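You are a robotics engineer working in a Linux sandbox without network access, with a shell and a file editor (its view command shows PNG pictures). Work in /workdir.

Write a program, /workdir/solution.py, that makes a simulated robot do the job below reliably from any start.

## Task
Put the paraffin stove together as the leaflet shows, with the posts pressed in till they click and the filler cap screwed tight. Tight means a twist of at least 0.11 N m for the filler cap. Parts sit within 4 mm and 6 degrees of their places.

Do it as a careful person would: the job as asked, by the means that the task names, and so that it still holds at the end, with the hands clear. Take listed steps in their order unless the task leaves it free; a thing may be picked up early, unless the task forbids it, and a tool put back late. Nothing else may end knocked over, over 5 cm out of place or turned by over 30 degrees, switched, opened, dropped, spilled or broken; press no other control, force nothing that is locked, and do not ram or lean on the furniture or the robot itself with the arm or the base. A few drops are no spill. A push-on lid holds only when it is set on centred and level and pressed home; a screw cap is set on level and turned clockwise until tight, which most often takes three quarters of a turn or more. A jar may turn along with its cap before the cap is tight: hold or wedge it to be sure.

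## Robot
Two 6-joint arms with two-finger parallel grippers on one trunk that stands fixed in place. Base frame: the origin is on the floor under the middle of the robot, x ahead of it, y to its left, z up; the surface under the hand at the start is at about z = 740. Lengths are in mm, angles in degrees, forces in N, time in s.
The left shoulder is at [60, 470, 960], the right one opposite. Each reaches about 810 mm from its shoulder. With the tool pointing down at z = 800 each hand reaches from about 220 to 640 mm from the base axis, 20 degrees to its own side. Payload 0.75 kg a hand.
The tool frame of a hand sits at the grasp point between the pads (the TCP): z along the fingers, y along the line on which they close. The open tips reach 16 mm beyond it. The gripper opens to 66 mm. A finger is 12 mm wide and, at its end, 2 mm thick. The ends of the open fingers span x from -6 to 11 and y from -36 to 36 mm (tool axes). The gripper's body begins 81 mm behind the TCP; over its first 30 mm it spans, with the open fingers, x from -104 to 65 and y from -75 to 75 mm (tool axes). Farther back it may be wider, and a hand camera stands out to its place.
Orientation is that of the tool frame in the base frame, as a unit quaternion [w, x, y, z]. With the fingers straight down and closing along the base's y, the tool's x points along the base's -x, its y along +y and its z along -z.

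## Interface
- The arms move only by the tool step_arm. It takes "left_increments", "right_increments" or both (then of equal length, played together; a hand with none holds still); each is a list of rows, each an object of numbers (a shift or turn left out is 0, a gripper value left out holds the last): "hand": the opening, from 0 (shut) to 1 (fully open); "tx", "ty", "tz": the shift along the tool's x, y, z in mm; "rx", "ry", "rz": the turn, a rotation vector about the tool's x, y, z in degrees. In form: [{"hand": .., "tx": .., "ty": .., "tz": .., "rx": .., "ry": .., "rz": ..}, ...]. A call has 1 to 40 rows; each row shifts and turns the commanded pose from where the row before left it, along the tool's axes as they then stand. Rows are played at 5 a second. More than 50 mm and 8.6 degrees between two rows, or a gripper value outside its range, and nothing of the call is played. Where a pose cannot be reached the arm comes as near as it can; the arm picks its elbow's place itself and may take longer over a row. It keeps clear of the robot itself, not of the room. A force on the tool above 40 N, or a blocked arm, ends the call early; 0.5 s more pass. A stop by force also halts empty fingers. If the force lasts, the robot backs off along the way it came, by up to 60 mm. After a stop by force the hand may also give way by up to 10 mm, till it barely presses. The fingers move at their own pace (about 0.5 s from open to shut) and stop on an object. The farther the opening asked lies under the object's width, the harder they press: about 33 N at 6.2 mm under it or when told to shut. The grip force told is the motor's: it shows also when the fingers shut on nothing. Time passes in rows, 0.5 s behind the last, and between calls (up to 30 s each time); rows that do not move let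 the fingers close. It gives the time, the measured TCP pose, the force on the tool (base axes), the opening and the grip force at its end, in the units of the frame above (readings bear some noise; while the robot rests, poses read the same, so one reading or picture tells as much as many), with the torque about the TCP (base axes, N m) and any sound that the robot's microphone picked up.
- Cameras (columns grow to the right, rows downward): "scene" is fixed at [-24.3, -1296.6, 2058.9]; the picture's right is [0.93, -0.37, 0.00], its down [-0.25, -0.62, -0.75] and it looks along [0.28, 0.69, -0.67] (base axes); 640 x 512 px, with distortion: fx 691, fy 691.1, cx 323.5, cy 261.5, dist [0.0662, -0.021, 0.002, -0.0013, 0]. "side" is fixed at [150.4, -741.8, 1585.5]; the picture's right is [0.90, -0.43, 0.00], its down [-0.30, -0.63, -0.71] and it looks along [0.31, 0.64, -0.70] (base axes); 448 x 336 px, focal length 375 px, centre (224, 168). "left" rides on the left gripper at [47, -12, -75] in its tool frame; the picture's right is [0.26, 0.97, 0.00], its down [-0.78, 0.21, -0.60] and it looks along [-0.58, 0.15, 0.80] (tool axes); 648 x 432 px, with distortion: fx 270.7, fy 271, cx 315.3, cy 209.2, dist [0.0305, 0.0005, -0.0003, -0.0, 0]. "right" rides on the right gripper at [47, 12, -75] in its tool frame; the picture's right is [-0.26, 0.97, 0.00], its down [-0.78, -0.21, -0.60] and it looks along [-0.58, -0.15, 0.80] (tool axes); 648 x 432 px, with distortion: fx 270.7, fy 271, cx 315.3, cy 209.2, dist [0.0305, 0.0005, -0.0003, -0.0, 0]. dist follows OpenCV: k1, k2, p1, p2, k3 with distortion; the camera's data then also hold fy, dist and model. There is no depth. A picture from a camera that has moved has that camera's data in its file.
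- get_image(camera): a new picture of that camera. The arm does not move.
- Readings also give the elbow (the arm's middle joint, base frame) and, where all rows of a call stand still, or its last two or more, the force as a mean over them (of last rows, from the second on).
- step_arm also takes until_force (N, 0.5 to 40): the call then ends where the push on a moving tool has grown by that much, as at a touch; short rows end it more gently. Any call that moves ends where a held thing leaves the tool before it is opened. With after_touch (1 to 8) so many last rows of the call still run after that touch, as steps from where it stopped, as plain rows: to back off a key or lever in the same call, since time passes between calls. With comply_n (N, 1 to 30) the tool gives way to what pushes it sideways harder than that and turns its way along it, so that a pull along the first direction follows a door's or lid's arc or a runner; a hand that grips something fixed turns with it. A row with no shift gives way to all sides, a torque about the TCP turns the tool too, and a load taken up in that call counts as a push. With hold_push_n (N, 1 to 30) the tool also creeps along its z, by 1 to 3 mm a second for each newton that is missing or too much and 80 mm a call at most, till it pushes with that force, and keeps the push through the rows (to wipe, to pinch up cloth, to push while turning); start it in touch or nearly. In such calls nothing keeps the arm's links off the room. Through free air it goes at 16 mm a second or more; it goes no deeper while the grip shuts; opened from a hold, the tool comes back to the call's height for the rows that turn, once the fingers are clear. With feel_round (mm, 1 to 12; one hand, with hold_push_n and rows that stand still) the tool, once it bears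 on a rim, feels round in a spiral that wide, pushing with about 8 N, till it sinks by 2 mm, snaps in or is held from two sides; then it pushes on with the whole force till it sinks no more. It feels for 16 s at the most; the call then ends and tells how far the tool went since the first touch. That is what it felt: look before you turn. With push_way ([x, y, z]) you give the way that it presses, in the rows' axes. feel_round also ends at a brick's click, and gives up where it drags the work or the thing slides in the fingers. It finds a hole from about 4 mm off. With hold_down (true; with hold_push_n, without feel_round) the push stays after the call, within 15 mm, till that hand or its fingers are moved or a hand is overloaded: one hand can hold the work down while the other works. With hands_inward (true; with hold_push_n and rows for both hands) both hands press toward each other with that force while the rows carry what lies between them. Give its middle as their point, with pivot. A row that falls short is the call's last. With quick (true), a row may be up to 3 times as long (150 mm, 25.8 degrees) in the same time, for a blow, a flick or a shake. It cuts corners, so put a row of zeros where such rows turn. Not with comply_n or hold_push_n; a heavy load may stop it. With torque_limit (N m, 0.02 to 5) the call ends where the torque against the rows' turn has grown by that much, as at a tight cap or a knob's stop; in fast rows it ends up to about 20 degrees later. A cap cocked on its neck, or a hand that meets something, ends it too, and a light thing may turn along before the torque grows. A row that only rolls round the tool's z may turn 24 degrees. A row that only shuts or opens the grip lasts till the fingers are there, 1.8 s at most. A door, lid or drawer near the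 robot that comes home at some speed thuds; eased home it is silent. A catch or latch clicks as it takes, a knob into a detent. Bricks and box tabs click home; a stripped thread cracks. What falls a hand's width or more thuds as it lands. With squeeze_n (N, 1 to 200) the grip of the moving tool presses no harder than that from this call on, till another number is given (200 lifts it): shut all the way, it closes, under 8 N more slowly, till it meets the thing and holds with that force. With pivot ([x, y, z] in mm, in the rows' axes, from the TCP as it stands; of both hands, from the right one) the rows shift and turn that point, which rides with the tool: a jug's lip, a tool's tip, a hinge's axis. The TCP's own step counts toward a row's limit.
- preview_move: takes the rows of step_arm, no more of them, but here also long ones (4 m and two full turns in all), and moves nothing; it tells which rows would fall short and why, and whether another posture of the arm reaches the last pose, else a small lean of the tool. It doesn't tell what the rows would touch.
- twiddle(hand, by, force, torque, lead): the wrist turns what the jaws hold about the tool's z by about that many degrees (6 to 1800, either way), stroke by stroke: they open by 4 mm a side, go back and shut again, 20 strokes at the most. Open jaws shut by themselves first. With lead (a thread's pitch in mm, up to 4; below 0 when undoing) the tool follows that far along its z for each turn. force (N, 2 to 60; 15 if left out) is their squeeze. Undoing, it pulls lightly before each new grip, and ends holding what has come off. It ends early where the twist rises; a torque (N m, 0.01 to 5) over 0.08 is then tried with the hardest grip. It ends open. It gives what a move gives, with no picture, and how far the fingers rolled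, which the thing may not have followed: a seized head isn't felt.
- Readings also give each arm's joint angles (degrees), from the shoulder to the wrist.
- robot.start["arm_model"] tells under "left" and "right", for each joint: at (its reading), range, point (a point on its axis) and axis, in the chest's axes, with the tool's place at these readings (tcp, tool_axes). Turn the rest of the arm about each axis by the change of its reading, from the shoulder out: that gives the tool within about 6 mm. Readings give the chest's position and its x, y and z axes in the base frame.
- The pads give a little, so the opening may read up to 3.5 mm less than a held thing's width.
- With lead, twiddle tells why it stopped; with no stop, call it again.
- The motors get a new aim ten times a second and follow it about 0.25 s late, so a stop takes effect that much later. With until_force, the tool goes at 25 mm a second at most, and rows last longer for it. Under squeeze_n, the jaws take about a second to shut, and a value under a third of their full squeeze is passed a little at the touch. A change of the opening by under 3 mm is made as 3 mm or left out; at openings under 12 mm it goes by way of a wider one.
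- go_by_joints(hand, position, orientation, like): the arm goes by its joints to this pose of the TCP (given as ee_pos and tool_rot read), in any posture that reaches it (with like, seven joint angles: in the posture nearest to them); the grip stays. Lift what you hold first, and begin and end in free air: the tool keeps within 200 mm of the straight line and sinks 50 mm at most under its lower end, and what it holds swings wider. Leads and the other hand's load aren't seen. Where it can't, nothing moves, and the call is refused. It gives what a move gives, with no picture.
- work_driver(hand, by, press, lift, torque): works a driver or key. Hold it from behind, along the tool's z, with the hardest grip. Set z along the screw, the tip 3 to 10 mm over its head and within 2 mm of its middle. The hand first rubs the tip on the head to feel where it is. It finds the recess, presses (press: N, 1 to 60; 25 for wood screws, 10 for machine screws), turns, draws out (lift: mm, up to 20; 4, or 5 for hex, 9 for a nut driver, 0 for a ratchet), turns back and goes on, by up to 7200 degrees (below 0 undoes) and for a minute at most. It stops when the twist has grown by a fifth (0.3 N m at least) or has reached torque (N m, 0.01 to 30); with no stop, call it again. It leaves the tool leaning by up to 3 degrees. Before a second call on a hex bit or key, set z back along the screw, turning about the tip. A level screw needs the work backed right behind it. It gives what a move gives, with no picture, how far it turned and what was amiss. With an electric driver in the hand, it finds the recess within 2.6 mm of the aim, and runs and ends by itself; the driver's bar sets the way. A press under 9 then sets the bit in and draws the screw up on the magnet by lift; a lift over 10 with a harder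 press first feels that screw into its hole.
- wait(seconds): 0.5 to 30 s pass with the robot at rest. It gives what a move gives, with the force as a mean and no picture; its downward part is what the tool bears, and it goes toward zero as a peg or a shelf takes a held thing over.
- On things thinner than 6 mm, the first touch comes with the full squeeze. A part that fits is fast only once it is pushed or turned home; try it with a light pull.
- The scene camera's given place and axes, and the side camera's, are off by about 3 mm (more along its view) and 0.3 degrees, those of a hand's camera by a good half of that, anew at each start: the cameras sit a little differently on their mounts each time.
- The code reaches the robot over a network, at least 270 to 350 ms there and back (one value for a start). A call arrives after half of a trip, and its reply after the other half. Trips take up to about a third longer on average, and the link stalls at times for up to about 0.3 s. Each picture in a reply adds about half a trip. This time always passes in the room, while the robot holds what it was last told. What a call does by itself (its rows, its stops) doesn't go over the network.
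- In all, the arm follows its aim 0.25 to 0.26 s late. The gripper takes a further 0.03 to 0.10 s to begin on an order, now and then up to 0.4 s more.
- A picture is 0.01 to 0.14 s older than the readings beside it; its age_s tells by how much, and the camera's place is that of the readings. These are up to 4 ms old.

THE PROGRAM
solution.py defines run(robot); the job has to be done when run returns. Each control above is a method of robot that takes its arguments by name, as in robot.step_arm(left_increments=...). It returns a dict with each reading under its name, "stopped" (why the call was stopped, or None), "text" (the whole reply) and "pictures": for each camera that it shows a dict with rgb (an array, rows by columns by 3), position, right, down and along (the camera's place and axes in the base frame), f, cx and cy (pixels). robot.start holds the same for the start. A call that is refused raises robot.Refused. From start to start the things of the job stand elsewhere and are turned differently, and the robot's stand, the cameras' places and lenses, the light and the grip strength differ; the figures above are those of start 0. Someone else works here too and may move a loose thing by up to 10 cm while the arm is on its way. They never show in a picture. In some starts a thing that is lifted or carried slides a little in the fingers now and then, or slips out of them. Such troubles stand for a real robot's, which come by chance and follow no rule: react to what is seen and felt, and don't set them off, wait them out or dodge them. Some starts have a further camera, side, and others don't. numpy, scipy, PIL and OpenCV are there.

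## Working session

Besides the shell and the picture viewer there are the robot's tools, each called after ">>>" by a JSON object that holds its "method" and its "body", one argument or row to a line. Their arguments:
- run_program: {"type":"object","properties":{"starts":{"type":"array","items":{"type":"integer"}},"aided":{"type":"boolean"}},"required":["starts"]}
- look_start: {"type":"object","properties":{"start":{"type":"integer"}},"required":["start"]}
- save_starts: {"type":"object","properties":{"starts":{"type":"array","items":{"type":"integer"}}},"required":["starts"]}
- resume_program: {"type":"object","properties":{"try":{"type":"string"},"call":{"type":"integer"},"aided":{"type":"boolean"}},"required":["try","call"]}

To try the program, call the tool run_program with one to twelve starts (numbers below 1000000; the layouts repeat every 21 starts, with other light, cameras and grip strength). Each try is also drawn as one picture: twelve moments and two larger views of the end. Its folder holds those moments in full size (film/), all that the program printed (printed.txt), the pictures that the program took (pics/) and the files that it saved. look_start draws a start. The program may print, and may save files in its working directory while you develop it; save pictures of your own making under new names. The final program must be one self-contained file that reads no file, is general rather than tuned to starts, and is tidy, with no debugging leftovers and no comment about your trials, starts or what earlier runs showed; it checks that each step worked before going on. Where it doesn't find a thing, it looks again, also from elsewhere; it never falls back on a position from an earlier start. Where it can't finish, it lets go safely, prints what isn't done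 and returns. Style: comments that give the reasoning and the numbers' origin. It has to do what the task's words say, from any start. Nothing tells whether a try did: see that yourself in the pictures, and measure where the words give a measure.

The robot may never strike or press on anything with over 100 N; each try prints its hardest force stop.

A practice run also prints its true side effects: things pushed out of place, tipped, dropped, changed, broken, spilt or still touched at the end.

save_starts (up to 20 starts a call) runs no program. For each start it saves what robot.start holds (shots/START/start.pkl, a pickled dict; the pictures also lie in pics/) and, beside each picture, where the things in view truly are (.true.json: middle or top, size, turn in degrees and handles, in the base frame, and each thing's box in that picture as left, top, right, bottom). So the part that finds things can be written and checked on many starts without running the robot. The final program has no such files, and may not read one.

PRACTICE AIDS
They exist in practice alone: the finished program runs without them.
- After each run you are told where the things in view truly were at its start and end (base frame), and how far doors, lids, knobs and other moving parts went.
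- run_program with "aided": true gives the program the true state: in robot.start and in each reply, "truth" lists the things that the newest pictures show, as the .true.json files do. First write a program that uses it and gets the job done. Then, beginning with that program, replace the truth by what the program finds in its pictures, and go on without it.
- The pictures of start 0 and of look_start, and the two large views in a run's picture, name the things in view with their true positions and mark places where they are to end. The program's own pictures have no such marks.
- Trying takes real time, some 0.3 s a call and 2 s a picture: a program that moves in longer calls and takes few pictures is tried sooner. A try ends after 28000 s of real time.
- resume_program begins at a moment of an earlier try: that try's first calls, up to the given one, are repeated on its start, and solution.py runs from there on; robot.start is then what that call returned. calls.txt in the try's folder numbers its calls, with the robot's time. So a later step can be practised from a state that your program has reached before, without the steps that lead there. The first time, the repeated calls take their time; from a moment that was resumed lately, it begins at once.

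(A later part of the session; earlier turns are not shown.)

```bash
cd /workdir && cat src/a_geo.py src/b_parts.py src/c_belief.py
```

```text
from typing import NamedTuple

import cv2
import numpy as np
from numpy.linalg import inv, norm
from scipy.spatial import cKDTree
from scipy.spatial.transform import Rotation


class Trouble(Exception):
    """A step did not work out."""


# ---------------------------------------------------------------- poses (4x4; mm, degrees)

def shift(x=0.0, y=0.0, z=0.0):
    pose = np.eye(4)
    pose[:3, 3] = x, y, z
    return pose


def turn(axis, angle):
    c, s = np.cos(np.radians(angle)), np.sin(np.radians(angle))
    i, j = {'x': (1, 2), 'y': (2, 0), 'z': (0, 1)}[axis]
    pose = np.eye(4)
    pose[i, i], pose[i, j], pose[j, i], pose[j, j] = c, -s, s, c
    return pose


def to_pose(six):
    """The pose of a shift and a rotation vector."""
    pose = shift(*six[:3])
    pose[:3, :3] = cv2.Rodrigues(np.radians(six[3:]))[0]
    return pose


def to_six(pose):
    return np.r_[pose[:3, 3], Rotation.from_matrix(pose[:3, :3]).as_rotvec(degrees=True)]


def apply(pose, points):
    return np.asarray(points, float) @ pose[:3, :3].T + pose[:3, 3]


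def polar(radius, angle, z=0.0):
    return np.array([radius * np.cos(np.radians(angle)), radius * np.sin(np.radians(angle)), z])


def bearing(vector):
    return np.degrees(np.arctan2(vector[1], vector[0]))


def wrap(angle, period=360.0):
    return (angle + period / 2) % period - period / 2


def tilt(pose):
    return np.degrees(np.arccos(np.clip(pose[2, 2], -1, 1)))


def pointing(place, heading, lean=0.0, roll=0.0):
    """A tool pose: fingers down, then leant so that their tips swing toward the heading."""
    return shift(*place) @ turn('z', heading) @ turn('y', 180 - lean) @ turn('z', roll)


# ---------------------------------------------------------------- shapes

TABLE, GREEN, BLACK, BRASS, RED, WHITE, WOOD, SHINY, RIM, MESH = range(10)


class Shape:
    """A body made of turned pieces (material, axis, profile of radius and height) and of
    upright boxes (material, pose of the middle, half sizes)."""

    def __init__(self, lathes=(), boxes=()):
        self.lathes, self.boxes = list(lathes), list(boxes)
        # Flat rings get a trace of slope, so that one formula serves for every cone.
        self.cones = np.array([(axis[0], axis[1], r0, z0, r1, z1 if z1 != z0 else z0 + 0.01, material)
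                               for material, axis, profile in self.lathes
                               for (r0, z0), (r1, z1) in zip(profile, profile[1:])]).reshape(-1, 7)
        self.rings = np.array(sorted({(axis[0], axis[1], r, z) for _, axis, profile in self.lathes
                                      for r, z in profile if r > 0})).reshape(-1, 4)
        corners = [apply(pose, np.multiply(half, (a, b, c))) for _, pose, half in self.boxes
                   for a in (-1, 1) for b in (-1, 1) for c in (-1, 1)]
        spans = np.array([(np.hypot(x, y) + r, z) for x, y, r, z in self.rings]
                         + [(np.hypot(x, y), z) for x, y, z in corners])
        self.radius, self.top = spans.max(0)
        self.middle = np.array([0, 0, (self.top + spans[:, 1].min()) / 2])
        self.bound = np.hypot(spans[:, 0], spans[:, 1] - self.middle[2]).max()
        self.is_rod = self.top > 10 * self.radius

    def lying(self):
        """Its pose when it has fallen over, about the place under its middle."""
        return shift(-self.top / 2, 0, self.radius) @ turn('y', 90)

    def core(self):
        """A plainer shape to search for: a rack's block, or else what is round about the axis."""
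        block = [piece for piece in self.boxes if piece[0] == WOOD]
        return Shape(boxes=block) if block else Shape(piece for piece in self.lathes if norm(piece[1][:2]) == 0)

    def points(self):
        """Points on the rims."""
        return np.array([polar(r, angle, z) + (x, y, 0) for x, y, r, z in self.rings
                         for angle in np.linspace(0, 360, 4 + int(r / 4), endpoint=False)])

    def gap(self, points):
        """How far each point keeps from the body, taken as solid down to the ground."""
        x, y, r, z = self.rings.T
        beside = [np.hypot(points[:, :1] - x, points[:, 1:2] - y) - r]
        above = [points[:, 2:] - z]
        for _, pose, half in self.boxes:
            outside = np.abs(apply(inv(pose), points)) - half
            beside.append(outside[:, :2].max(1, keepdims=True))
            above.append(points[:, 2:] - pose[2, 3] - half[2])
        return np.maximum(np.hstack(beside), np.hstack(above)).min(1)

    def cast(self, eye, rays):
        """How far each unit ray from the eye goes till it meets the body, and what it meets."""
        depth, material = np.full(len(rays), np.inf), np.zeros(len(rays), int)
        near = norm(np.cross(rays, self.middle - eye), axis=1) < self.bound
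        rays, hits, kinds = rays[near], [], []
        x, y, r0, z0, r1, z1, cone_material = self.cones.T
        slope = (r1 - r0) / (z1 - z0)
        ex, ey, er = eye[0] - x, eye[1] - y, r0 + slope * (eye[2] - z0)
        dx, dy, dz = rays.T[:, :, None]
        a = dx ** 2 + dy ** 2 - (slope * dz) ** 2
        b = dx * ex + dy * ey - slope * dz * er
        with np.errstate(invalid='ignore', divide='ignore'):
            root = np.sqrt(b * b - a * (ex ** 2 + ey ** 2 - er ** 2))
            for t in ((-b - root) / a, (-b + root) / a):
                z = eye[2] + t * dz
                hits.append(np.where((t > 0) & ((z - z0) * (z - z1) <= 0), t, np.inf))
                kinds += list(cone_material)
            for box_material, pose, half in self.boxes:
                start, way = apply(inv(pose), eye), rays @ pose[:3, :3]
                t = np.stack([(half - start) / way, (np.negative(half) - start) / way])
                enter, leave = t.min(0).max(1), t.max(0).min(1)
                hits.append(np.where((enter > 0) & (enter < leave), enter, np.inf)[:, None])
                kinds.append(box_material)
        hits = np.hstack(hits)
        depth[near], material[near] = hits.min(1), np.array(kinds)[hits.argmin(1)]
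        return depth, np.where(np.isfinite(depth), material, TABLE)

    def outline(self, eye, step):
        """Points, about a step apart, and their tangents on all lines that may show as edges."""
        points, tangents, lines = [], [], []
        for x, y, r, z in self.rings:
            angle = np.linspace(0, 2 * np.pi, int(np.clip(2 * np.pi * r / step, 12, 110)), endpoint=False)
            c, s = np.cos(angle), np.sin(angle)
            points.append(np.c_[x + r * c, y + r * s, z + 0 * c])
            tangents.append(np.c_[-s, c, 0 * c])
        for x, y, r0, z0, r1, z1, _ in self.cones:
            toward = eye[:2] - (x, y)
            cosine = (r0 + (r1 - r0) / (z1 - z0) * (eye[2] - z0)) / max(norm(toward), 1e-6)
            if abs(cosine) < 1 and abs(z1 - z0) > 3:
                for side in (-1, 1):
                    angle = bearing(toward) + side * np.degrees(np.arccos(cosine))
                    lines.append((polar(r0, angle, z0) + (x, y, 0), polar(r1, angle, z1) + (x, y, 0)))
        for _, pose, half in self.boxes:
            for axis in range(3):
                for a, b in ((1, 1), (1, -1), (-1, 1), (-1, -1)):
                    lines.append([apply(pose, np.roll((end, a, b), axis) * half) for end in (-1, 1)])
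        for start, end in lines:
            length = norm(end - start)
            count = max(1, int(length / step))
            points.append(start + (np.arange(count)[:, None] + 0.5) / count * (end - start))
            tangents.append(np.tile((end - start) / length, (count, 1)))
        return np.vstack(points), np.vstack(tangents)
# The parts, measured in hand-camera pictures. Each has its origin under its middle; the tank's x
# points away from the filler neck, at the far socket.
AXIS = (0, 0)
TUBES = [polar(38, 22.5 + 45 * k, 101) for k in range(8)]
SOCKETS = [polar(98, 120 * k, 73) for k in range(3)]
NECK = polar(95.3, 180, 70)
DECK = 92.0


def sleeve_shape(outer):
    """Perforated sheet between two beads."""
    wall = outer - 1.2
    return Shape([(MESH, AXIS, [(outer - 2, 80), (outer - 2, 0), (outer, 0), (outer, 2), (wall, 3), (wall, 77), (outer, 78), (outer, 80)]),
                  (RIM, AXIS, [(outer, 80), (outer - 2, 80)])])


def mouth_pieces(top, rim, outer, inner, foot):
    return [(SHINY, top, [(outer, foot), (outer, top[2])]), (rim, top, [(outer, top[2]), (inner, top[2])]),
            (BLACK, top, [(inner, top[2]), (0, top[2] - 1)])]


def wick_pieces(axis=AXIS, foot=0.0):
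    return [(SHINY, axis, [(0, foot), (4, foot), (4, foot + 80)]),
            (WHITE, axis, [(4, foot + 80), (4, foot + 114), (0, foot + 114)])]


def post_pieces(axis=AXIS, foot=0.0):
    return [(SHINY, axis, [(0, foot), (5, foot), (5, foot + 122), (3.3, foot + 122), (3.3, foot + 133), (0, foot + 136)])]


TANK = Shape(
    [(GREEN, AXIS, [(119.5, 0), (119.5, 44), (116.7, 50.3), (112.7, 54.7), (50, 56), (50, 88.5)]),
     (BLACK, AXIS, [(50, 88.5), (70.6, 88.5), (70.6, 98.5), (68.7, 99.4), (67.3, 96), (67.3, DECK), (27, DECK),
                    (22.2, 101.4), (0, 101.4)])]
    + mouth_pieces(NECK, BRASS, 13.1, 10.5, 55)
    + [piece for tube in TUBES for piece in mouth_pieces(tube, BRASS, 6.55, 0, DECK)[:2]]
    + [piece for socket in SOCKETS for piece in mouth_pieces(socket, RIM, 9, 5.3, 55)])
CAP = Shape([(RED, AXIS, [(0, 0), (16.4, 0), (16.4, 17), (0, 17)])])
WICK = Shape(wick_pieces())
POST = Shape(post_pieces())
NARROW, WIDE = sleeve_shape(29), sleeve_shape(48)
JACKET = Shape([(GREEN, AXIS, [(64, 0), (66, 0), (66, 80), (64, 80), (64, 0)])])
SPREADER = Shape([(BLACK, AXIS, [(0, 0), (25, 0), (25, 6), (30.5, 6), (30.5, 9.5), (7, 9.5)]),
                  (SHINY, AXIS, [(7, 9.5), (7, 24)]), (BRASS, AXIS, [(7, 24), (0, 24)])])
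PLATE = Shape([(GREEN, AXIS, [(68.5, 3), (68.5, 0), (116.5, 0), (116.5, 17), (113.5, 17), (113.5, 3), (68.5, 3)])]
              + [(SHINY, polar(98, 120 * k), [(4, 3.1), (0, 3.1)]) for k in range(3)])
SUPPORT = Shape([(BLACK, AXIS, [(83.5, 0), (91.7, 0), (91.7, 8), (83.5, 8), (83.5, 0)])],
                [(BLACK, turn('z', 45 + 90 * k) @ shift(r, 0, z), half) for k in range(4)
                 for r, z, half in ((62, 25, (29, 3, 7)), (87.5, 13, (4.5, 5, 5)))])
WICK_RACK, POST_RACK = (36.5, 72, 20.5), (30, 46, 19)
WICK_HOLES = [np.array([x, y, 6.0]) for x in (-18, 18) for y in (-51, -17, 17, 51)]
POST_HOLES = [np.array([0, y, 6.0]) for y in (-32, 0, 32)]


def rack_shape(half, pieces, holes):
    return Shape([piece for hole in holes for piece in pieces(hole, hole[2])], [(WOOD, shift(z=half[2]), half)])
# ---------------------------------------------------------------- what is known, and how well

class Belief:
    """One Gaussian over the errors of both arms and the poses of all things."""

    def __init__(self):
        self.x, self.cov = np.zeros(0), np.zeros((0, 0))

    def add(self, sigmas):
        index = len(self.x) + np.arange(len(sigmas))
        self.x, self.cov = np.r_[self.x, np.zeros(len(sigmas))], np.pad(self.cov, (0, len(sigmas)))
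        self.fade(index, sigmas)
        return index

    def fade(self, index, sigmas, keep=0.0):
        """Forget these entries, wholly or all but a share, in favour of zero with that spread."""
        self.x[index] *= keep
        self.cov[index] *= keep
        self.cov[:, index] *= keep
        self.loosen(index, np.multiply(sigmas, np.sqrt(1 - keep ** 2)))

    def loosen(self, index, sigmas):
        self.cov[index, index] += np.square(sigmas)

    def linearise(self, pose_of, index):
        """A pose that depends on these entries, its derivatives, and its covariance."""
        pose = pose_of(self.x)
        back, slopes = inv(pose), np.zeros((6, len(self.x)))
        for i in index:
            x = self.x.copy()
            x[i] += 1e-3
            step = back @ pose_of(x)
            slopes[:, i] = np.r_[step[:3, 3], np.degrees([step[2, 1], step[0, 2], step[1, 0]])] * 1e3
        return pose, slopes, slopes @ self.cov @ slopes.T

    def learn(self, slopes, prior, change, information):
        """Take in that a linearised pose was found changed by so much."""
        gain = self.cov @ slopes.T @ inv(prior)
        self.x += gain @ change
        self.cov -= gain @ (prior - inv(inv(prior) + information)) @ gain.T
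        self.cov = (self.cov + self.cov.T) / 2


class Thing:
    """A body at parent * frame * (small unknown pose) * local; the parent is a thing or an arm.
    Its marks are things that sit on it, and tell its place where they hide it. Its origin is the seat
    that it was taken from."""

    def __init__(self, belief, name, shape=None, period=0):
        self.belief, self.name, self.shape, self.period = belief, name, shape, period
        self.index = belief.add(np.zeros(6))
        self.parent = self.frame = self.local = self.origin = None
        self.lost, self.clicked, self.marks = True, False, []

    def put(self, parent, frame, sigmas, local=np.eye(4)):
        self.parent, self.frame, self.local, self.lost = parent, frame, local, False
        self.belief.fade(self.index, sigmas)

    def with_marks(self):
        """One shape for the thing and its marks."""
        lathes = [(material, apply(mark.frame, (*axis[:2], 0)), np.add(profile, (0, mark.frame[2, 3])))
                  for mark in self.marks for material, axis, profile in mark.shape.lathes]
        return Shape(self.shape.lathes + lathes, self.shape.boxes)

    def is_known(self):
        return not self.lost and (not isinstance(self.parent, Thing) or self.parent.is_known())

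    def like_turns(self):
        return np.arange(0, 360, self.period or 10)

    def lies(self):
        return tilt(self.pose()) > 60

    def relative(self, x=None):
        return self.frame @ to_pose((self.belief.x if x is None else x)[self.index]) @ self.local

    def pose(self, x=None):
        return self.parent.pose(x) @ self.relative(x) if self.parent else self.relative(x)

    def depends(self):
        return set(self.index) | (self.parent.depends() if self.parent else set())


class Seat(NamedTuple):
    """A place for a part, which rides with the thing that it is on."""
    parent: Thing
    frame: np.ndarray

    def pose(self):
        return self.parent.pose() @ self.frame
```

```bash
cd /workdir && cat src/d_arm.py src/f_bench.py
```

```text
# ---------------------------------------------------------------- the arms

# Upper arm, forearm and hand, from robot.start["arm_model"]. Joint vectors here are: azimuth, upper
# arm from the vertical, elbow, forearm roll, wrist pitch, wrist roll.
LINKS = np.array([305.85, 300.0, 199.7])
OPEN = 66.0
# The joint readings are off by some degrees, the links and the shoulder by some millimetres.
ARM_SIGMAS = np.r_[[2.0] * 3, [3.0] * 3, [2.0] * 3, [1.5] * 3]
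MOUNT_SIGMAS = np.r_[[1.5] * 3, [0.3] * 3]
# What these leave unexplained; it changes as the arm moves on.
SLACK_SIGMAS = np.r_[[0.7] * 3, [0.15] * 3]
# Degrees that each joint gives for a N m, measured by pressing.
COMPLIANCE = np.array([0, 0.17, 0.155, 1.5, 0.4, 1.5])


def joint_frames(q, links=LINKS):
    """The frames at shoulder, elbow, wrist and tool, from the shoulder's place."""
    shoulder = turn('z', q[0]) @ turn('y', q[1])
    elbow = shoulder @ shift(z=links[0]) @ turn('y', q[2])
    wrist = elbow @ shift(z=links[1]) @ turn('z', q[3]) @ turn('y', q[4])
    return shoulder, elbow, wrist, wrist @ turn('z', q[5]) @ shift(z=links[2])


def joints_for(tool, links=LINKS):
    upper, fore, hand = links
    wrist = apply(tool, (0, 0, -hand))
    span = min(norm(wrist), upper + fore - 1e-3)
    slant = np.degrees(np.arctan2(norm(wrist[:2]), wrist[2]))
    first = slant - np.degrees(np.arccos((upper ** 2 + span ** 2 - fore ** 2) / (2 * upper * span)))
    second = slant + np.degrees(np.arccos((fore ** 2 + span ** 2 - upper ** 2) / (2 * fore * span)))
    rest = (turn('z', bearing(wrist)) @ turn('y', second)).T @ tool
    return np.r_[bearing(wrist), first, second - first, Rotation.from_matrix(rest[:3, :3]).as_euler('ZYZ', degrees=True)]


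def lattice(low, high, step):
    axes = [np.linspace(a, b, 2 + int((b - a) / step)) for a, b in zip(low, high)]
    return np.stack(np.meshgrid(*axes), -1).reshape(-1, 3)


def finger_points(opening):
    """Measured in pictures: a finger widens from 12 to 48 mm and thickens from 3 to 24 mm."""
    x, y, z = lattice((-1, 0, -55), (1, 1, 16.5), 7).T
    x, y, z = np.r_[x, 0 * x], np.r_[y, y], np.r_[z, z]
    half = np.c_[x * np.interp(z, (-55, 16.5), (24, 6)), opening / 2 + y * np.interp(z, (-55, -10, 16.5), (24, 12.5, 3)), z]
    return np.vstack([half, half * (1, -1, 1)])


def body_points(side):
    """The fingers' rail, the camera, the motor and the wrist."""
    return np.vstack([lattice((-24, -75, -100), (24, 75, -70), 16),
                      lattice((36, -12.7 * side - 13, -95), (65, -12.7 * side + 13, -66), 11),
                      lattice((-104, -28, -135), (-30, 28, -95), 20), lattice((-32, -32, -240), (32, 32, -100), 33)])


def camera_mount(side):
    """The hand camera's pose in the tool frame: it looks at a point 10 mm behind the TCP."""
    place = np.array([47.3, -12.7 * side, -75.0])
    along = ((0, 0, -10) - place) / norm((0, 0, -10) - place)
    right = np.array([along[1], -along[0], 0]) / norm(along[:2])
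    mount = shift(*place)
    mount[:3, :3] = np.c_[right, np.cross(along, right), along]
    return mount


class Arm:
    """Moves one hand to true poses, by making up for the reading's errors and the joints' friction."""

    def __init__(self, robot, belief, name):
        self.robot, self.belief, self.name = robot, belief, name
        self.side = 1 if name == 'left' else -1
        self.base = shift(*np.add(robot.start['chest position'], (60, 470 * self.side, 0)))
        self.mount, self.body = camera_mount(self.side), body_points(self.side)
        self.held, self.part, self.least_opening = None, None, 0.0
        self.pair, self.tree = (), (None, None)
        self.errors, self.mount_errors = belief.add(ARM_SIGMAS), belief.add(MOUNT_SIGMAS)
        self.slack = belief.add(SLACK_SIGMAS)
        self.reading_bias, self.pictures = np.zeros(6), 0
        self.drag, self.way = np.zeros((2, 6)), np.zeros(6)
        self.q, self.heard = None, ''
        self.read(robot.start)
        self.command, self.anchored = self.q, False

    # -- where it is

    def read(self, reply):
        w, x, y, z = reply[self.name + '_tool_rot']
        self.reading = shift(*reply[self.name + '_ee_pos'])
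        self.reading[:3, :3] = Rotation.from_quat([x, y, z, w]).as_matrix()
        self.opening, self.posture = reply[self.name + '_opening'], reply[self.name + '_joint angles']
        self.heard += str(reply.get('heard') or '') + ' '
        self.force = np.array(reply[self.name + '_ft_force'])
        self.torque = np.array(reply[self.name + '_wrist_torque'])
        q = joints_for(inv(self.base) @ self.reading @ to_pose(self.reading_bias))
        if self.q is not None:
            # Some 60 degrees of joint motion make the slack a new one.
            self.belief.fade(self.slack, SLACK_SIGMAS, np.exp(-norm(q - self.q) / 60))
        self.q = q

    def read_camera(self, camera):
        """A picture's camera pose is the finer reading; the other one is trimmed to agree with it."""
        tool = camera @ inv(self.mount)
        self.pictures += 1
        self.reading_bias += (to_six(inv(self.reading) @ tool) - self.reading_bias) / min(self.pictures, 15)
        self.q = joints_for(inv(self.base) @ tool)

    def pose(self, x=None, q=None):
        x = self.belief.x if x is None else x
        errors = x[self.errors]
        tool = joint_frames((self.q if q is None else q) + errors[:6], LINKS + errors[6:9])[-1]
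        return self.base @ shift(*errors[9:]) @ tool @ to_pose(x[self.slack])

    def has_clicked(self):
        """Whether a push fit has snapped home, and not popped out since."""
        return max(self.heard.rfind('snap'), self.heard.rfind('click')) > self.heard.rfind('pop')

    def depends(self):
        return set(self.errors) | set(self.slack)

    def solve(self, pose):
        """The joint readings at which the tool truly has this pose."""
        errors = self.belief.x[self.errors]
        tool = inv(self.base @ shift(*errors[9:])) @ pose @ inv(to_pose(self.belief.x[self.slack]))
        return joints_for(tool, LINKS + errors[6:9]) - errors[:6]

    def can_reach(self, pose, bend=22):
        """The elbow has to stay bent and the wrist too, or friction cannot be made up for."""
        q = self.solve(pose)
        return q[1] < 76 and q[2] > bend and abs(q[3]) < 100 and 10 < q[4] < 120 and abs(q[5]) < 160

    def outside(self):
        """A search tree of points on the hand and along the forearm."""
        if self.tree[0] is not self.q:
            _, elbow, wrist, _ = (self.base @ frame for frame in joint_frames(self.q))
            forearm = apply(elbow, lattice((-35, -35, 0), (35, 35, LINKS[1]), 40))
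            hand = apply(self.pose(), np.vstack([self.body, finger_points(self.opening)]))
            self.tree = self.q, cKDTree(np.vstack([forearm, hand]))
        return self.tree[1]

    def heading(self, place):
        return bearing(np.subtract(place[:2], self.base[:2, 3]))

    # -- moving

    def lag(self, q, way):
        """How far the joints rest from their command after moving this way (-1, 0 or 1 each): sag
        and friction, both growing with the levers (m) of the arm's weight; fitted to free moves."""
        shoulder, elbow, wrist, tool = joint_frames(q)
        at_elbow, at_wrist, at_tool = (frame[:3, 3] @ polar(1e-3, q[0]) for frame in (elbow, wrist, tool))
        hand = np.cross(tool[:3, 3] - wrist[:3, 3], (0, 0, -1e-3))
        upper = 0.35 * at_elbow + 0.5 * at_wrist + 0.15 * at_tool
        sag = np.array([0, 0.05 + 3.36 * upper, 1.57 * (0.7 * at_wrist + 0.3 * at_tool - at_elbow),
                        4.6 * hand @ elbow[:3, 2], 1.1 * hand @ wrist[:3, 1], 0])
        friction = np.array([0.11, 0.47 + 1.78 * upper, 0.4, 0.12, 0.2, 0.19])
        return sag - way * friction + self.drag[0] + way * self.drag[1]

    def call(self, control, **arguments):
        try:
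            reply = control(**arguments)
        except self.robot.Refused as refusal:
            self.anchored = False
            raise Trouble(f'a move of the {self.name} arm was refused: {refusal}')
        self.read(reply)
        if reply['stopped'] or (self.held and self.opening < self.least_opening):
            # Both arms now hold where they are, by commands that can only be guessed.
            for arm in self.pair:
                arm.read(reply)
                arm.command, arm.way, arm.anchored = arm.q - arm.lag(arm.q, 0), np.zeros(6), False
            raise Trouble(reply['stopped'] or f'the {self.held.name} slipped out')

    def jump(self, pose):
        """Go by the joints. As this command is absolute, the rows after it start from a known pose."""
        q = self.solve(pose)
        command = q - self.lag(q, 0)
        aim = self.base @ joint_frames(command)[-1]
        x, y, z, w = Rotation.from_matrix(aim[:3, :3]).as_quat()
        self.command, self.way, self.anchored = command, np.zeros(6), True
        self.call(self.robot.go_by_joints, hand=self.name, position=list(aim[:3, 3]), orientation=[w, x, y, z], like=self.posture)

    def send(self, commands, widths=(), **options):
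        """Play commanded joint vectors, one a row, with the openings (mm) of the first rows."""
        rows, before = [], joint_frames(self.command)[-1]
        for q, width in zip(commands, list(widths) + [None] * len(commands)):
            after = joint_frames(q)[-1]
            step = to_six(inv(before) @ after)
            count = int(np.ceil(max(norm(step[:3]) / 48, norm(step[3:]) / 8.4, 1e-9)))
            stations = [before @ to_pose(step * k / count) for k in range(count + 1)]
            for a, b in zip(stations, stations[1:]):
                rows.append(dict(zip(('tx', 'ty', 'tz', 'rx', 'ry', 'rz'), map(float, to_six(inv(a) @ b)))))
                if width is not None:
                    rows[-1]['hand'] = float(np.clip(width / OPEN, 0, 1))
            before = after
        for first in range(0, len(rows), 40):
            self.call(self.robot.step_arm, **{self.name + '_increments': rows[first:first + 40]}, **options)
        self.command = commands[-1]

    def follow(self, path, width=None):
        """Lead the joints along a path. Each command runs ahead by the friction; the last one takes
        that lead back, since a joint creeps on as long as it is left under tension."""
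        commands, before, way = [], self.q, np.zeros(6)
        pace = np.clip(np.abs(np.subtract(path, self.q)).max(0) / 0.05, 0, 1)
        for q in path:
            way = np.where(np.abs(q - before) > 1e-4, np.sign(q - before) * pace, way)
            commands.append(q - self.lag(q, way))
            before = q
        commands += [commands[-1]] * 2 + [path[-1] - self.lag(path[-1], 0)]
        self.way = np.zeros(6)
        self.send(commands, [width])
        miss = np.clip(self.q - path[-1], -0.8, 0.8)
        self.drag += 0.15 * miss, 0.08 * miss * way

    def route(self, poses, speed):
        """Joint vectors through these poses at up to so many mm a row, in arcs about the shoulder,
        easing in at the start and out at the end."""
        def unroll(pose):
            heading = self.heading(pose[:3, 3])
            return heading, turn('z', -heading) @ inv(self.base) @ pose

        stops = [unroll(pose) for pose in [self.pose()] + list(poses)]
        legs = [(b[0] - a[0], to_six(inv(a[1]) @ b[1])) for a, b in zip(stops, stops[1:])]
        # A degree counts as 10 mm at the shoulder and as 5 mm at the tool.
        marks = np.cumsum([0] + [max(np.hypot(10 * swing, norm(step[:3])), 5 * norm(step[3:]), 1e-6) for swing, step in legs])
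        count = int(np.ceil(1.5 * marks[-1] / speed))
        share = np.arange(1, count + 1) / count
        path = []
        for mark in marks[-1] * share ** 2 * (3 - 2 * share):
            leg = min(np.searchsorted(marks, mark), len(legs)) - 1
            part = (mark - marks[leg]) / (marks[leg + 1] - marks[leg])
            (heading, start), (swing, step) = stops[leg], legs[leg]
            path.append(self.solve(self.base @ turn('z', heading + part * swing) @ start @ to_pose(part * step)))
        return path

    def move(self, *poses, speed=36, width=None):
        self.follow(self.route(poses, speed), width)

    def settle(self, pose, within):
        """If the last move missed its pose, aim again, past it by a share of the misses."""
        aim = pose
        for _ in range(3):
            miss = self.pose()[:3, 3] - pose[:3, 3]
            log('miss', miss, self.q - self.solve(aim), self.drag[:, 1:3].ravel())
            if norm(miss) < within:
                return
            aim = shift(*-miss / 2) @ aim
            self.move(aim)

    def sideways(self, point, aside):
        """The change of azimuth and wrist that moves a point of the hand or its load aside."""
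        pose = self.pose()
        wrist = apply(pose, (0, 0, -LINKS[2]))
        frame = shift(*wrist) @ turn('z', self.heading(wrist))
        out, across = np.dot(aside, frame[:2, :2])
        change = self.solve(frame @ turn('y', -np.degrees(out / (wrist[2] - point[2]))) @ inv(frame) @ pose) - self.q
        change[0] += np.degrees(across / norm(point[:2] - self.base[:2, 3]))
        return change

    def sink(self, down, sideways=0):
        """Carry the command on downward by so much. Joints that keep their direction keep their
        friction and follow closely. So shoulder and elbow only sink, and any way aside is left to
        the azimuth and the wrist, which turn back easily."""
        rate = self.solve(shift(z=-1) @ self.pose()) - self.q
        change = down * rate + sideways
        way = np.where(np.abs(change) > (0.025, 9, 9, 0.08, 0.08, 0.1), np.sign(change), self.way)
        way[1:3] = np.clip(rate[1:3] / 0.015, -1, 1)
        start = self.command + self.lag(self.q, self.way) - self.lag(self.q, way)
        self.way, rows = way, 2 + int(down / 5)
        self.send([start + change * k / rows for k in range(1, rows + 1)])

    def press(self, force, point, sideways=0):
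        """Bear harder by so many newtons on a point. To sink on would tip the hand over, so each joint
        is given just the lead that makes its share of a plumb force."""
        local = apply(inv(self.pose()), point)
        levers = [(apply(self.pose(q=self.q + step), local)[2] - point[2]) / np.radians(1000) for step in np.eye(6)]
        change = -force * np.multiply(levers, COMPLIANCE) + sideways
        self.send([self.command + change / 2, self.command + change])

    def relax(self, width=None):
        """Take all tension out of the joints, and only then move the fingers."""
        self.way = np.zeros(6)
        self.send([self.q - self.lag(self.q, 0)] * 2, [None, width])

    def grip(self, width, **options):
        self.send([self.command], [width], **options)
# ---------------------------------------------------------------- the bench: looking and getting about

TABLE_HEIGHT = 740.0
TABLE_SIGMAS = np.array([0, 0, 2, 0.1, 0.1, 0])
# How far (sigmas) from a find on the table a thing may be. One that has fallen may rest on another.
STANDING = np.array([10, 10, 0.3, 0.1, 0.1, 10])
FALLEN = np.array([10, 10, 8, 8, 8, 8])
# True matches score 0.25 to 0.6, false ones mostly under 0.1.
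SEEN, FOUND = 0.16, 0.2
# More evidence than a chance match of a few points gives.
PROOF = 3.0
UPRIGHT = np.eye(4)


class Guess(NamedTuple):
    """Where a lost thing may be, and how far (sigmas) from there."""
    seat: Seat
    nudge: np.ndarray
    rest: np.ndarray = UPRIGHT


class Bench:
    """Both arms and all things, with the means to find things and to keep clear of them."""

    def __init__(self, robot):
        self.robot, self.belief = robot, Belief()
        self.left, self.right = (Arm(robot, self.belief, name) for name in ('left', 'right'))
        self.left.pair = self.right.pair = self.left, self.right
        self.table = Thing(self.belief, 'table')
        self.table.put(None, shift(z=TABLE_HEIGHT), TABLE_SIGMAS)
        self.things, self.attempt, self.random = [], 0, np.random.default_rng(0)
        self.tank = self.new('tank', TANK, 360)

    def new(self, name, shape, period=0):
        self.things.append(Thing(self.belief, name, shape, period))
        return self.things[-1]

    def known(self, but=()):
        return [thing for thing in self.things if thing.is_known() and thing not in but]

    def other(self, arm):
        return self.right if arm is self.left else self.left

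    def photo(self, arm):
        picture = self.robot.get_image(camera=arm.name)['pictures'][arm.name]
        arm.read_camera(camera_pose(picture))
        return View(picture, arm, self.other(arm))

    def compare(self, view, thing, guess=None):
        """Match a thing near where it is believed to be: score, number of points, and what Belief.learn takes."""
        index = view.arm.depends() | set(view.arm.mount_errors) | thing.depends()
        pose, slopes, prior = self.belief.linearise(lambda x: inv(view.pose(x)) @ thing.pose(x), index)
        prior = prior + np.diag([0.1, 0.1, 0.1, 0.03, 0.03, 0.03]) ** 2
        others = [(other.shape, inv(view.pose()) @ other.pose()) for other in self.known([thing])]
        score, count, change, information = match(view, thing.shape, pose, prior, others,
                                                  None if guess is None else to_six(inv(pose) @ guess))
        return score, count, (slopes, prior, change, information)

    def track(self, view, thing, guess=None):
        """Learn from a picture, if it shows the thing within 4.5 sigmas of the belief. Gives the evidence:
        above zero only then, and the weightier either way the more edges should have shown."""
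        score, count, (slopes, prior, change, information) = self.compare(view, thing, guess)
        evidence = min(count, 100) * (score - 0.1)
        if score < SEEN or change @ inv(prior) @ change > 4.5 ** 2:
            return min(evidence, 0)
        self.belief.learn(slopes, prior, change, information)
        return evidence

    def sight(self, views, thing, nudge):
        """The evidence, if it is proof, that a thing is within a nudge (sigmas) of where it is believed to
        be. A fit can stick at wrong edges, so wide searches from either view may outbid the close one."""
        best = PROOF, self.belief.x, self.belief.cov
        _, x, cov = best
        for share, order, weight in ((0.15, 1, 1.0), (1, 1, 0.8), (1, -1, 0.8))[:len(views) + 1]:
            self.belief.x, self.belief.cov = x.copy(), cov.copy()
            self.belief.loosen(thing.index, np.multiply(nudge, share))
            evidence = weight * sum(self.track(view, each) for each in (thing, *thing.marks) for view in views[::order])
            log('   evidence', thing.name, share, order, round(evidence, 1), 'best', round(best[0], 1)) if (evidence < 10 if share < 1 else evidence > best[0]) else 0
            if evidence > best[0]:
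                best = evidence, self.belief.x, self.belief.cov
        evidence, self.belief.x, self.belief.cov = best
        return evidence if evidence > PROOF else 0

    def weigh(self, views, thing, guesses, enough):
        """Believe the guess that the pictures bear out best, if they give enough evidence for it."""
        x, cov, before = self.belief.x, self.belief.cov, dict(vars(thing))
        best = enough, x, cov, before
        for seat, nudge, rest in guesses:
            self.belief.x, self.belief.cov = x.copy(), cov.copy()
            thing.put(*seat, np.multiply(nudge, 0.1), rest)
            evidence = self.sight(views, thing, nudge)
            log('  guess', thing.name, seat.pose()[:3, 3], tilt(rest).round(), round(evidence, 1), thing.pose()[:3, 3], tilt(thing.pose()).round()) if evidence else 0
            # One rod is easily taken for its neighbour.
            if evidence > best[0] and (not thing.shape.is_rod or self.is_vacant(thing, thing.pose(), 0.9)):
                best = evidence, self.belief.x, self.belief.cov, dict(vars(thing))
        evidence, self.belief.x, self.belief.cov, state = best
        vars(thing).update(state)
        return evidence > enough

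    def is_vacant(self, thing, pose, level=0.1):
        """Whether a find at this pose keeps clear, at that share of its height, of all that is known.
        What lies may lie on something, and nothing can be mistaken for the tank."""
        inner = thing.shape.radius * (0.4 if thing.shape.boxes else 0.9)
        ring = apply(pose, [polar(radius, angle, level * thing.shape.top) for radius in (0, inner / 2, inner) for angle in range(0, 360, 45)])
        ring[:, 2] = np.maximum(ring[:, 2], ring[0, 2])
        return thing is self.tank or all(other.shape.gap(apply(inv(other.pose()), ring)).min() > 0
                                         for other in self.known([thing, self.left.held, self.right.held]))

    def spot(self, view, thing, around, reach, rest=UPRIGHT, sigmas=(8, 8, 12, 3, 3, 8)):
        """Search the table round a place. Gives the pose (camera frame) of the best find, or None."""
        floor = inv(view.pose()) @ self.table.pose() @ shift(around[0], around[1])
        core = thing.with_marks().core()
        others = [(other.shape, inv(view.pose()) @ other.pose()) for other in self.known([thing])]
        into = np.kron(np.eye(2), rest[:3, :3])
        prior = into.T @ np.diag(sigmas) ** 2 @ into
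        best = FOUND, None
        finds = [place @ rest for merit, place in search(view, core, floor, reach, rest)
                 if merit > 0.15 and self.is_vacant(thing, view.pose() @ place @ rest)]
        for pose in finds[:4]:
            score, _, change, _ = match(view, core, pose, prior, others)
            # A corner alone fits anywhere, so what is mostly out of sight counts for less.
            score *= min(1, 0.3 + Edges(view, core, pose).share)
            if score > best[0]:
                best = score, pose @ to_pose(change)
        return best[1]

    def turned(self, view, thing, pose):
        """Find how a spotted thing is turned. Of its like turns, one that was pushed aside has the
        nearest to its last."""
        if not thing.period:
            return pose
        last = bearing((inv(view.pose() @ pose) @ thing.pose())[:, 0]) if thing.parent else 0
        span = min(thing.period, 180) if thing.parent else thing.period
        return best_turn(view, thing.with_marks(), pose, last + np.arange(-span / 2, span / 2, 2.5))

    def on_table(self, pose, height=0.0):
        """The level seat, so high over the table, that lies under a pose."""
        pose = inv(self.table.pose()) @ pose
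        return Seat(self.table, shift(*pose[:2, 3], height) @ turn('z', bearing(pose[:, 0])))

    # -- calibration

    def viewpoint(self, arm, target, heading, lean, distance, roll=0.0, row=14.0):
        """A tool pose whose camera has the target so far ahead, so many degrees in from the tool's z:
        between and before the fingers."""
        pose = pointing((0, 0, 0), heading, lean, roll)
        ray = np.array([-np.sin(np.radians(row)), 0.07 * arm.side, np.cos(np.radians(row))])
        return shift(*(target - apply(pose, arm.mount[:3, 3] + distance * ray / norm(ray)))) @ pose

    def sight_tank(self, view):
        """While an arm's errors are still large, the tank is searched for round where it should show."""
        pose = self.spot(view, self.tank, self.tank.pose()[:2, 3], 120)
        if pose is None:
            return []
        believed = inv(pose) @ inv(view.pose()) @ self.tank.pose()
        pose = pose @ turn('z', bearing(believed[:, 0]))
        return [(view, pose)] if self.track(view, self.tank, guess=pose) > PROOF else []

    def first_sighting(self, arm):
        """Look for the tank from high up, as the arm's errors are not known yet."""
        self.tank.parent, self.tank.lost = None, True
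        for place in ((480, 0), (480, 200 * arm.side), (330, 100 * arm.side), (620, 100 * arm.side)):
            arm.move(self.viewpoint(arm, np.r_[place, TABLE_HEIGHT + 90], arm.heading(place), 20, 320, row=20))
            view = self.photo(arm)
            pose = self.spot(view, self.tank, place, 350)
            if pose is not None:
                pose = self.turned(view, self.tank, pose)
                self.tank.put(*self.on_table(view.pose() @ pose), STANDING * (6, 6, 1, 1, 1, 1))
                if self.track(view, self.tank, guess=pose) > PROOF:
                    return view, inv(view.pose()) @ self.tank.pose()
                self.tank.parent, self.tank.lost = None, True
        raise Trouble('the tank was not found')

    def forget_errors(self, keep_offsets):
        self.belief.fade(self.table.index, TABLE_SIGMAS)
        for arm in (self.left, self.right):
            offsets = self.belief.x[arm.errors[:6]]
            self.belief.fade(arm.errors, ARM_SIGMAS)
            self.belief.fade(arm.mount_errors, MOUNT_SIGMAS)
            self.belief.x[arm.errors[:6]] = offsets * keep_offsets

    def refit(self, sightings):
        """The first fits were linearised far from the truth, so they are done again from here. Gives the
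        arms of those that agree."""
        self.tank.put(self.table, self.tank.relative(), STANDING)
        self.forget_errors(keep_offsets=True)
        agreed = []
        for view, pose in sightings:
            self.belief.fade(view.arm.slack, SLACK_SIGMAS)
            agreed += [view.arm] if self.track(view, self.tank, guess=pose) > PROOF else []
        for arm in (self.left, self.right):
            self.belief.fade(arm.slack, SLACK_SIGMAS)
        return agreed

    def home(self, arm):
        place = (330, 340 * arm.side, 1040)
        return pointing(place, arm.heading(place), 15)

    def view_tank(self, arm, swing, lean, roll, distance):
        target = apply(self.tank.pose(), (0, 0, DECK))
        poses = (self.viewpoint(arm, target, arm.heading(target) + swing, lean + more, distance, roll, 18) for more in range(0, 25, 4))
        pose = next(filter(arm.can_reach, poses), None)
        if pose is None:
            return []
        arm.move(pose)
        return self.sight_tank(self.photo(arm))

    def calibrate(self):
        """Learn each arm's errors from views of the tank in many postures, high ones first."""
        self.forget_errors(keep_offsets=False)
        for arm in sorted((self.left, self.right), key=lambda arm: abs(arm.reading[1, 3])):
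            arm.jump(self.home(arm))
        sightings = [self.first_sighting(self.left)]
        for arm in (self.left, self.right):
            for posture in ((5, 25, 0, 310), (20, 12, 40, 280), (-20, 12, -40, 280), (-22, 42, 30, 240),
                            (22, 42, -30, 240), (0, 48, 0, 210), (0, 25, 0, 210)):
                sightings += self.view_tank(arm, *posture)
            arm.move(self.home(arm))
        agreed = self.refit(sightings)
        # All this is void if the tank has not stood still.
        closing = self.view_tank(self.left, 0, 30, 0, 280)
        self.left.move(self.home(self.left))
        log('calibration', len(sightings), agreed.count(self.left), agreed.count(self.right), len(closing))
        if not closing or min(agreed.count(self.left), agreed.count(self.right)) < 5 - self.attempt:
            raise Trouble('the views of the tank do not agree')
```

```bash
cd /workdir && sed -n 1,300p src/g_hands.py
```

```text
# ---------------------------------------------------------------- finding, planning, taking and setting down

log = print  # dev
# The hand comes in from so far behind a grip, and opens by so much to let go.
BACK, RELEASE = 55.0, 10.0
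# How far (sigmas) a thing may sit off the planned grip or slide in it, may have been nudged on the
# table, and may move as it is let go or as it falls.
HELD = np.array([2.0, 0.7, 2.0, 1.5, 3.0, 1.5])
SLID = np.array([6, 0.8, 6, 4, 8, 3])
NUDGED = np.array([6, 6, 0, 0, 0, 3])
DROPPED = np.array([5, 5, 8, 4, 4, 4])


class Part(NamedTuple):
    """How to handle a part. Heights are those of its foot over its seat."""
    grips: list      # tool poses in the part's frame
    opening: float   # of the fingers on the way in
    width: float     # between the shut fingers
    squeeze: float
    hover: float     # high enough to come in from the side
    entry: float     # where it begins to be guided
    play: float      # how far off it may be there
    watch: float     # from how far the other hand looks on; 0 if it need not
    stop: float = -3.0
    push: float = 0.0
    fallen: list = ()    # other ways (changes to these fields) to hold it when it lies on its side
    deep: bool = False   # the fingers feel their way down, to get all the hold that there is
    tips: bool = False   # it tips in the grip before a snag can be felt
    loose: bool = False  # its seat does not centre it


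class Hands(Bench):
    """Handles things."""

    # -- keeping clear

    def clearance(self, arm, pose, opening=None, ignore=(), load=True):
        """How far the hand at this pose, with what it holds, keeps from all else (up to 40 mm)."""
        fingers = apply(pose, finger_points(arm.opening if opening is None else opening))
        rest = apply(pose, arm.body)
        if arm.held and load:
            # What is held by its edge may sag by 9 degrees.
            held = apply(pose @ arm.held.relative(), arm.held.shape.points())
            held[:, 2] -= 0.15 * norm(held[:, :2] - pose[:2, 3], axis=1)
            rest = np.vstack([rest, held])
        points = np.vstack([fingers, rest])
        least = min(40.0, (rest if self.table in ignore else points)[:, 2].min() - self.table.pose()[2, 3])
        # The robot's own platform ends at x = 190 and z = 835; on it each arm has a round foot.
        least = min(least, np.maximum(points[:, 0] - 190, points[:, 2] - 835).min() - 5,
                    norm(points[:, :2] - arm.base[:2, 3], axis=1).min() - 110)
        for thing in self.known([arm.held]):
            local = apply(inv(thing.pose()), rest if thing in ignore else points)
            near = (norm(local[:, :2], axis=1) < thing.shape.radius + least) & (local[:, 2] < thing.shape.top + least)
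            if near.any():
                least = min(least, thing.shape.gap(local[near]).min())
        if self.other(arm) in ignore:
            return least
        # The other hand's points lie farther apart, hence the allowance.
        return min(least, self.other(arm).outside().query(points, distance_upper_bound=70)[0].min() - 20)

    def raised(self, arm, pose, height):
        """The pose lifted to this height, and drawn in as far as the arm's reach asks."""
        pose = shift(z=height - pose[2, 3]) @ pose
        back = shift(*polar(-10, arm.heading(pose[:3, 3])))
        for _ in range(15):
            q = arm.solve(pose)
            if q[2] < 22 or q[4] > 115:
                pose = back @ pose
        return pose

    def free_way(self, arm, goal, opening, margin):
        """Poses that lead to the goal, straight or else over everything. The way has to keep the margin,
        except near its ends, where there may be less room."""
        start = arm.pose()
        ends = [(pose[:3, 3], self.clearance(arm, pose, opening)) for pose in (start, goal)]

        def is_clear(q):
            pose = arm.pose(q=q)
            need = min([margin] + [room - 3 + margin * norm(pose[:3, 3] - place) / 80 for place, room in ends])
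            # The wrist's joints end at 126 and 175 degrees.
            return q[4] < 124 and abs(q[5]) < 170 and self.clearance(arm, pose, opening) >= need

        bridges = [(self.raised(arm, start, height), self.raised(arm, goal, height))
                   for height in np.arange(max(start[2, 3], goal[2, 3]), 1200, 30)]
        ways = [[goal]] + [[up, over, goal] for up, over in bridges]
        # The tool's shortest turn may be one that the wrist cannot make; halving the joints' turns avoids it.
        ways += [[up, arm.pose(q=(arm.solve(up) + arm.solve(over)) / 2), over, goal] for up, over in bridges]
        return next((way for way in ways if all(map(is_clear, arm.route(way, 25)))), None)

    def go_home(self, arm, first=True):
        """A hand that holds something keeps it level."""
        home = self.home(arm)
        if arm.held:
            swing = arm.heading(home[:3, 3]) - arm.heading(arm.pose()[:3, 3])
            home[:3, :3] = (turn('z', swing) @ arm.pose())[:3, :3]
        self.travel(arm, home, None if arm.held else OPEN, first)

    def travel(self, arm, goal, width=None, first=True):
        """Go to a pose. If there is no way, the other hand makes room."""
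        if not arm.anchored:
            arm.jump(arm.pose())
        opening = max(arm.opening, width or 0)
        way = self.free_way(arm, goal, opening, 20)
        if not way and first:
            log('making room for', arm.name)
            self.go_home(self.other(arm), first=False)
            way = self.free_way(arm, goal, opening, 20)
        way = way or self.free_way(arm, goal, opening, 6)
        if not way:
            raise Trouble(f'the {arm.name} hand has no free way')
        arm.move(*way, width=width)

    def ease(self, arm, poses, opening, ignore=()):
        """How well the arm can work at the first pose, coming by the others: the room round the hand,
        less a little for a stretched elbow, a straight wrist and rolled joints."""
        if not all(arm.can_reach(pose) for pose in poses):
            return -np.inf
        q = arm.solve(poses[0])
        strain = 0.12 * max(0, 65 - q[2]) + 0.2 * max(0, 28 - q[4]) + 0.04 * abs(q[3]) + 0.02 * abs(q[5])
        return min(12, *(self.clearance(arm, pose, opening, ignore, load=False) for pose in poses)) - strain

    def best_beside(self, arm, options, opening, taken, ignore=()):
        """Of several (cost, pose), the best pose that keeps away from the points that the other hand takes."""
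        taken, hand = cKDTree(taken), np.vstack([arm.body, finger_points(opening)])

        def merit(option):
            cost, pose = option
            room = taken.query(apply(pose, hand))[0].min() - 50
            return min(self.ease(arm, [pose], opening, (self.other(arm), *ignore)), room) - cost

        return max(options, key=merit)[1]

    def hidden(self, eye, points):
        """The share of these points that the stove hides from an eye."""
        distance = norm(points - eye, axis=1)
        rays = (points - eye) / distance[:, None]
        depths = [thing.shape.cast(apply(inv(thing.pose()), eye), rays @ thing.pose()[:3, :3])[0]
                  for thing in self.known() if thing is self.tank or (thing.parent is self.tank and thing.shape.radius > 40)]
        return np.mean(np.min(depths, axis=0) < distance)

    def watch(self, arm, thing, part, seat, put):
        """Put a hand where its camera has a good view of the other hand setting a part down."""
        # The tank has to stay in the picture too.
        target = np.minimum(apply(seat.pose(), (0, 0, part.entry + 20)), (np.inf, np.inf, TABLE_HEIGHT + 145))
        busy = np.vstack([apply(put, np.vstack([self.other(arm).body, finger_points(part.opening)])),
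                          apply(seat.pose(), thing.shape.points())])
        taken = np.vstack([busy + (0, 0, z) for z in np.linspace(max(part.stop, 0), part.hover + 20, 4)])
        options = [(0.03 * more + 0.02 * abs(swing), self.viewpoint(arm, target, arm.heading(target) + swing, lean, part.watch + more, row=20))
                   for more in (0, 30, 60, 100) for lean in (50, 42, 34, 26) for swing in (0, -12, 12, -24, 24, -36, 36)]
        here = arm.pose()
        seen = apply(inv(here), target) - arm.mount[:3, 3]
        if norm(seen) < part.watch + 100 and seen @ turn('y', -20)[:3, 2] > 0.95 * norm(seen):
            options.append((0.03 * (norm(seen) - part.watch) - 4, here))
        wanted = apply(shift(z=part.hover) @ seat.pose(), lattice((-12, -12, 0), (12, 12, thing.shape.top), 40))
        options = [(cost + 12 * self.hidden(apply(pose, arm.mount[:3, 3]), wanted), pose) for cost, pose in options if arm.can_reach(pose)]
        # What did not work out is looked at from somewhere else.
        options = [(cost + 4 * self.attempt * self.random.random(), pose) for cost, pose in options]
        pose = self.best_beside(arm, options, OPEN, taken)
        if pose is not here:
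            self.travel(arm, pose, width=OPEN)

    # -- finding

    def spots(self, views, thing, around, reach, rest=UPRIGHT):
        """Guesses from searching the table in these pictures."""
        guesses, nudge = [], FALLEN if thing.origin else STANDING
        for view in views:
            # The camera's own place is uncertain too.
            pose = self.spot(view, thing, around, reach, rest, np.maximum(0.8 * nudge, (0, 0, 1.5, 0.4, 0.4, 0)))
            if pose is not None:
                seat = self.on_table(view.pose() @ self.turned(view, thing, pose) @ inv(rest))
                guesses.append(Guess(seat, nudge, rest))
        return guesses

    def overview(self, arm, place, swing=0, height=0):
        target = np.r_[place[:2], TABLE_HEIGHT + height]
        poses = (self.viewpoint(arm, target, arm.heading(target) + swing, lean, 370, row=24) for lean in range(0, 50, 5))
        pose = next((pose for pose in poses if arm.can_reach(pose) and self.clearance(arm, pose, OPEN, [self.other(arm)]) > 20), None)
        if pose is None:
            return []
        self.travel(arm, pose, width=OPEN)
        return [self.photo(arm)]

    def survey(self, arm, things):
        """Find the things on one arm's side of the table, the large ones first."""
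        views = [view for x, y in ((340, 90), (370, 320), (600, 400), (600, 220))
                 for view in self.overview(arm, (x, y * arm.side))]
        for thing in sorted(things, key=lambda thing: -thing.shape.radius):
            self.weigh(views, thing, self.spots(views, thing, (480, 250 * arm.side), 420), 2 * PROOF)

    def clear_hands(self):
        """Lift the hands straight up, and take them aside."""
        for arm in (self.left, self.right):
            if not arm.anchored:
                arm.jump(arm.pose())
            if arm.pose()[2, 3] < 1000:
                arm.move(self.raised(arm, arm.pose(), 1010), speed=24)
        for arm in (self.left, self.right):
            self.go_home(arm)

    def find(self, thing, seat=None):
        """Search for a lost thing from several sides: where it was last, then over the whole table. A part
        may have fallen back, into its seat, straight down on anything, or over."""
        self.clear_hands()
        places = [(x, y) for x in (360, 580) for y in (-380, -190, 0, 190, 380)]
        guesses = [Guess(known, DROPPED) for known in (thing.origin, seat) if known and known.parent.is_known()]
        if thing.parent:
            last = thing.pose()
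            places = [last[:2, 3]] + sorted(places, key=lambda place: norm(place - last[:2, 3]))
            guesses += [Guess(self.on_table(last, height), FALLEN) for height in np.arange(0, last[2, 3] - TABLE_HEIGHT + 5, 18)]
        for place in places:
            arm = self.left if place[1] > 0 else self.right
            arm = self.other(arm) if arm.held else arm
            # As long as the stove is lost, the hand keeps above it.
            views = [view for swing in (25, 0, -25) for view in self.overview(arm, place, swing, 90 * self.tank.lost)]
            if thing.origin and not self.tank.lost:
                self.sight(views, self.tank, NUDGED)
            guesses += self.spots(views, thing, place, 220)
            if thing.origin and thing.shape.top > thing.shape.radius:
                guesses += self.spots(views, thing, place, 220, thing.shape.lying())
            if views and self.weigh(views, thing, guesses, 4 * PROOF):
                return
            guesses = []
        raise Trouble(f'the {thing.name} was not found')

    def lose(self, thing):
        thing.put(self.table, inv(self.table.pose()) @ thing.pose(), np.zeros(6))
        thing.lost = True

    def confirm(self, views, thing, nudge):
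        if not self.sight(views, thing, nudge):
            self.lose(thing)
            raise Trouble(f'the {thing.name} is not where it should be')

    # -- taking and setting down

    def best_hold(self, arm, base, angles, grip, opening, back, thing):
        """Of a grip turned by these angles about a thing's axis, the ease and tool pose of the best."""
        poses, ignore = [base @ turn('z', angle) @ grip for angle in angles], [thing, self.table, self.other(arm)]
        return max(((self.ease(arm, [pose, shift(z=40) @ pose, pose @ shift(z=-back)], opening, ignore), pose) for pose in poses),
                   key=lambda entry: entry[0])

    def best_put(self, arm, thing, part, seat, grip):
        rise = shift(z=max(part.stop, 0))
        ease, pose = self.best_hold(arm, rise @ seat.pose(), thing.like_turns(), grip, min(part.width + RELEASE, OPEN), 0, thing)
        return ease, inv(rise) @ pose

    def plan(self, arm, thing, part, seat):
        """The arm and way to hold that suit both ends best, with the tool's poses for taking and setting down."""
        ways, angles, ends = [part], thing.like_turns(), [thing.local]
        if thing.lies():
            ways, angles = [part._replace(**changes) for changes in part.fallen], [0]
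            if not thing.shape.is_rod:
                # A tube rolls till it meets something, which the hand has to lean away from. It may be
                # stood up on either end.
                angles = [0, -12, 12, -24, 24]
                ends.append(thing.local @ shift(z=thing.shape.top) @ turn('x', 180))
        for arm in (arm, self.other(arm)):
            options = []
            for way, grip in ((way, grip) for way in ways for grip in way.grips):
                second, put = self.best_put(arm, thing, way, seat, grip)
                for thing.local in ends:
                    first, take = self.best_hold(arm, thing.pose(), angles, grip, way.opening, BACK, thing)
                    options.append((min(first, second) + 0.2 * (first + second), way, take, put, thing.local))
            # What did not work out is tried with another grip.
            merit, way, take, put, thing.local = max(options, default=(-np.inf, part, None, None, thing.local),
                                                     key=lambda option: option[0] + self.attempt * self.random.random())
            log('plan', thing.name, arm.name, round(merit, 1), *(() if take is None else (180 - tilt(take).round(), arm.solve(take).round(), arm.solve(put).round())))
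            if merit > -10:
                return arm, way, take, put
        self.lose(thing)
        raise Trouble(f'there is no way to handle the {thing.name}')

    def approach(self, arm, thing, part, grip):
        """Look at a thing from just behind the grip."""
        self.travel(arm, thing.pose() @ grip @ shift(z=-BACK), width=part.opening)
        views = [self.photo(arm)]
        if thing.parent is self.table:
            self.confirm(views, thing, FALLEN / 2 if thing.lies() else NUDGED)
        elif self.sight(views, thing.parent, NUDGED):
            self.confirm(views, thing, DROPPED / 3)
        elif not self.sight(views, thing, DROPPED / 3):
            # The fingers may hide what it stands on, but if it does not show either, both have been moved.
            self.lose(thing.parent)
            raise Trouble(f'the {thing.parent.name} is not where it should be')

    def take(self, arm, thing, part, grip):
        """Close in on a thing, and lift it if the fingers find its width."""
        pose = thing.pose() @ grip
        if part.deep or (thing.shape.is_rod and thing.lies()):
            arm.move(shift(z=12) @ pose, speed=20)
            arm.settle(shift(z=12) @ pose, 1.5)
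            self.touch(arm, pose[:3, 3])
            # Fingers that shut fast while they bear on something dig in.
            arm.relax()
            arm.grip(0, squeeze_n=7)
        else:
            arm.move(pose, speed=24)
            arm.settle(pose, 2.5)
        arm.grip(0, squeeze_n=part.squeeze)
```

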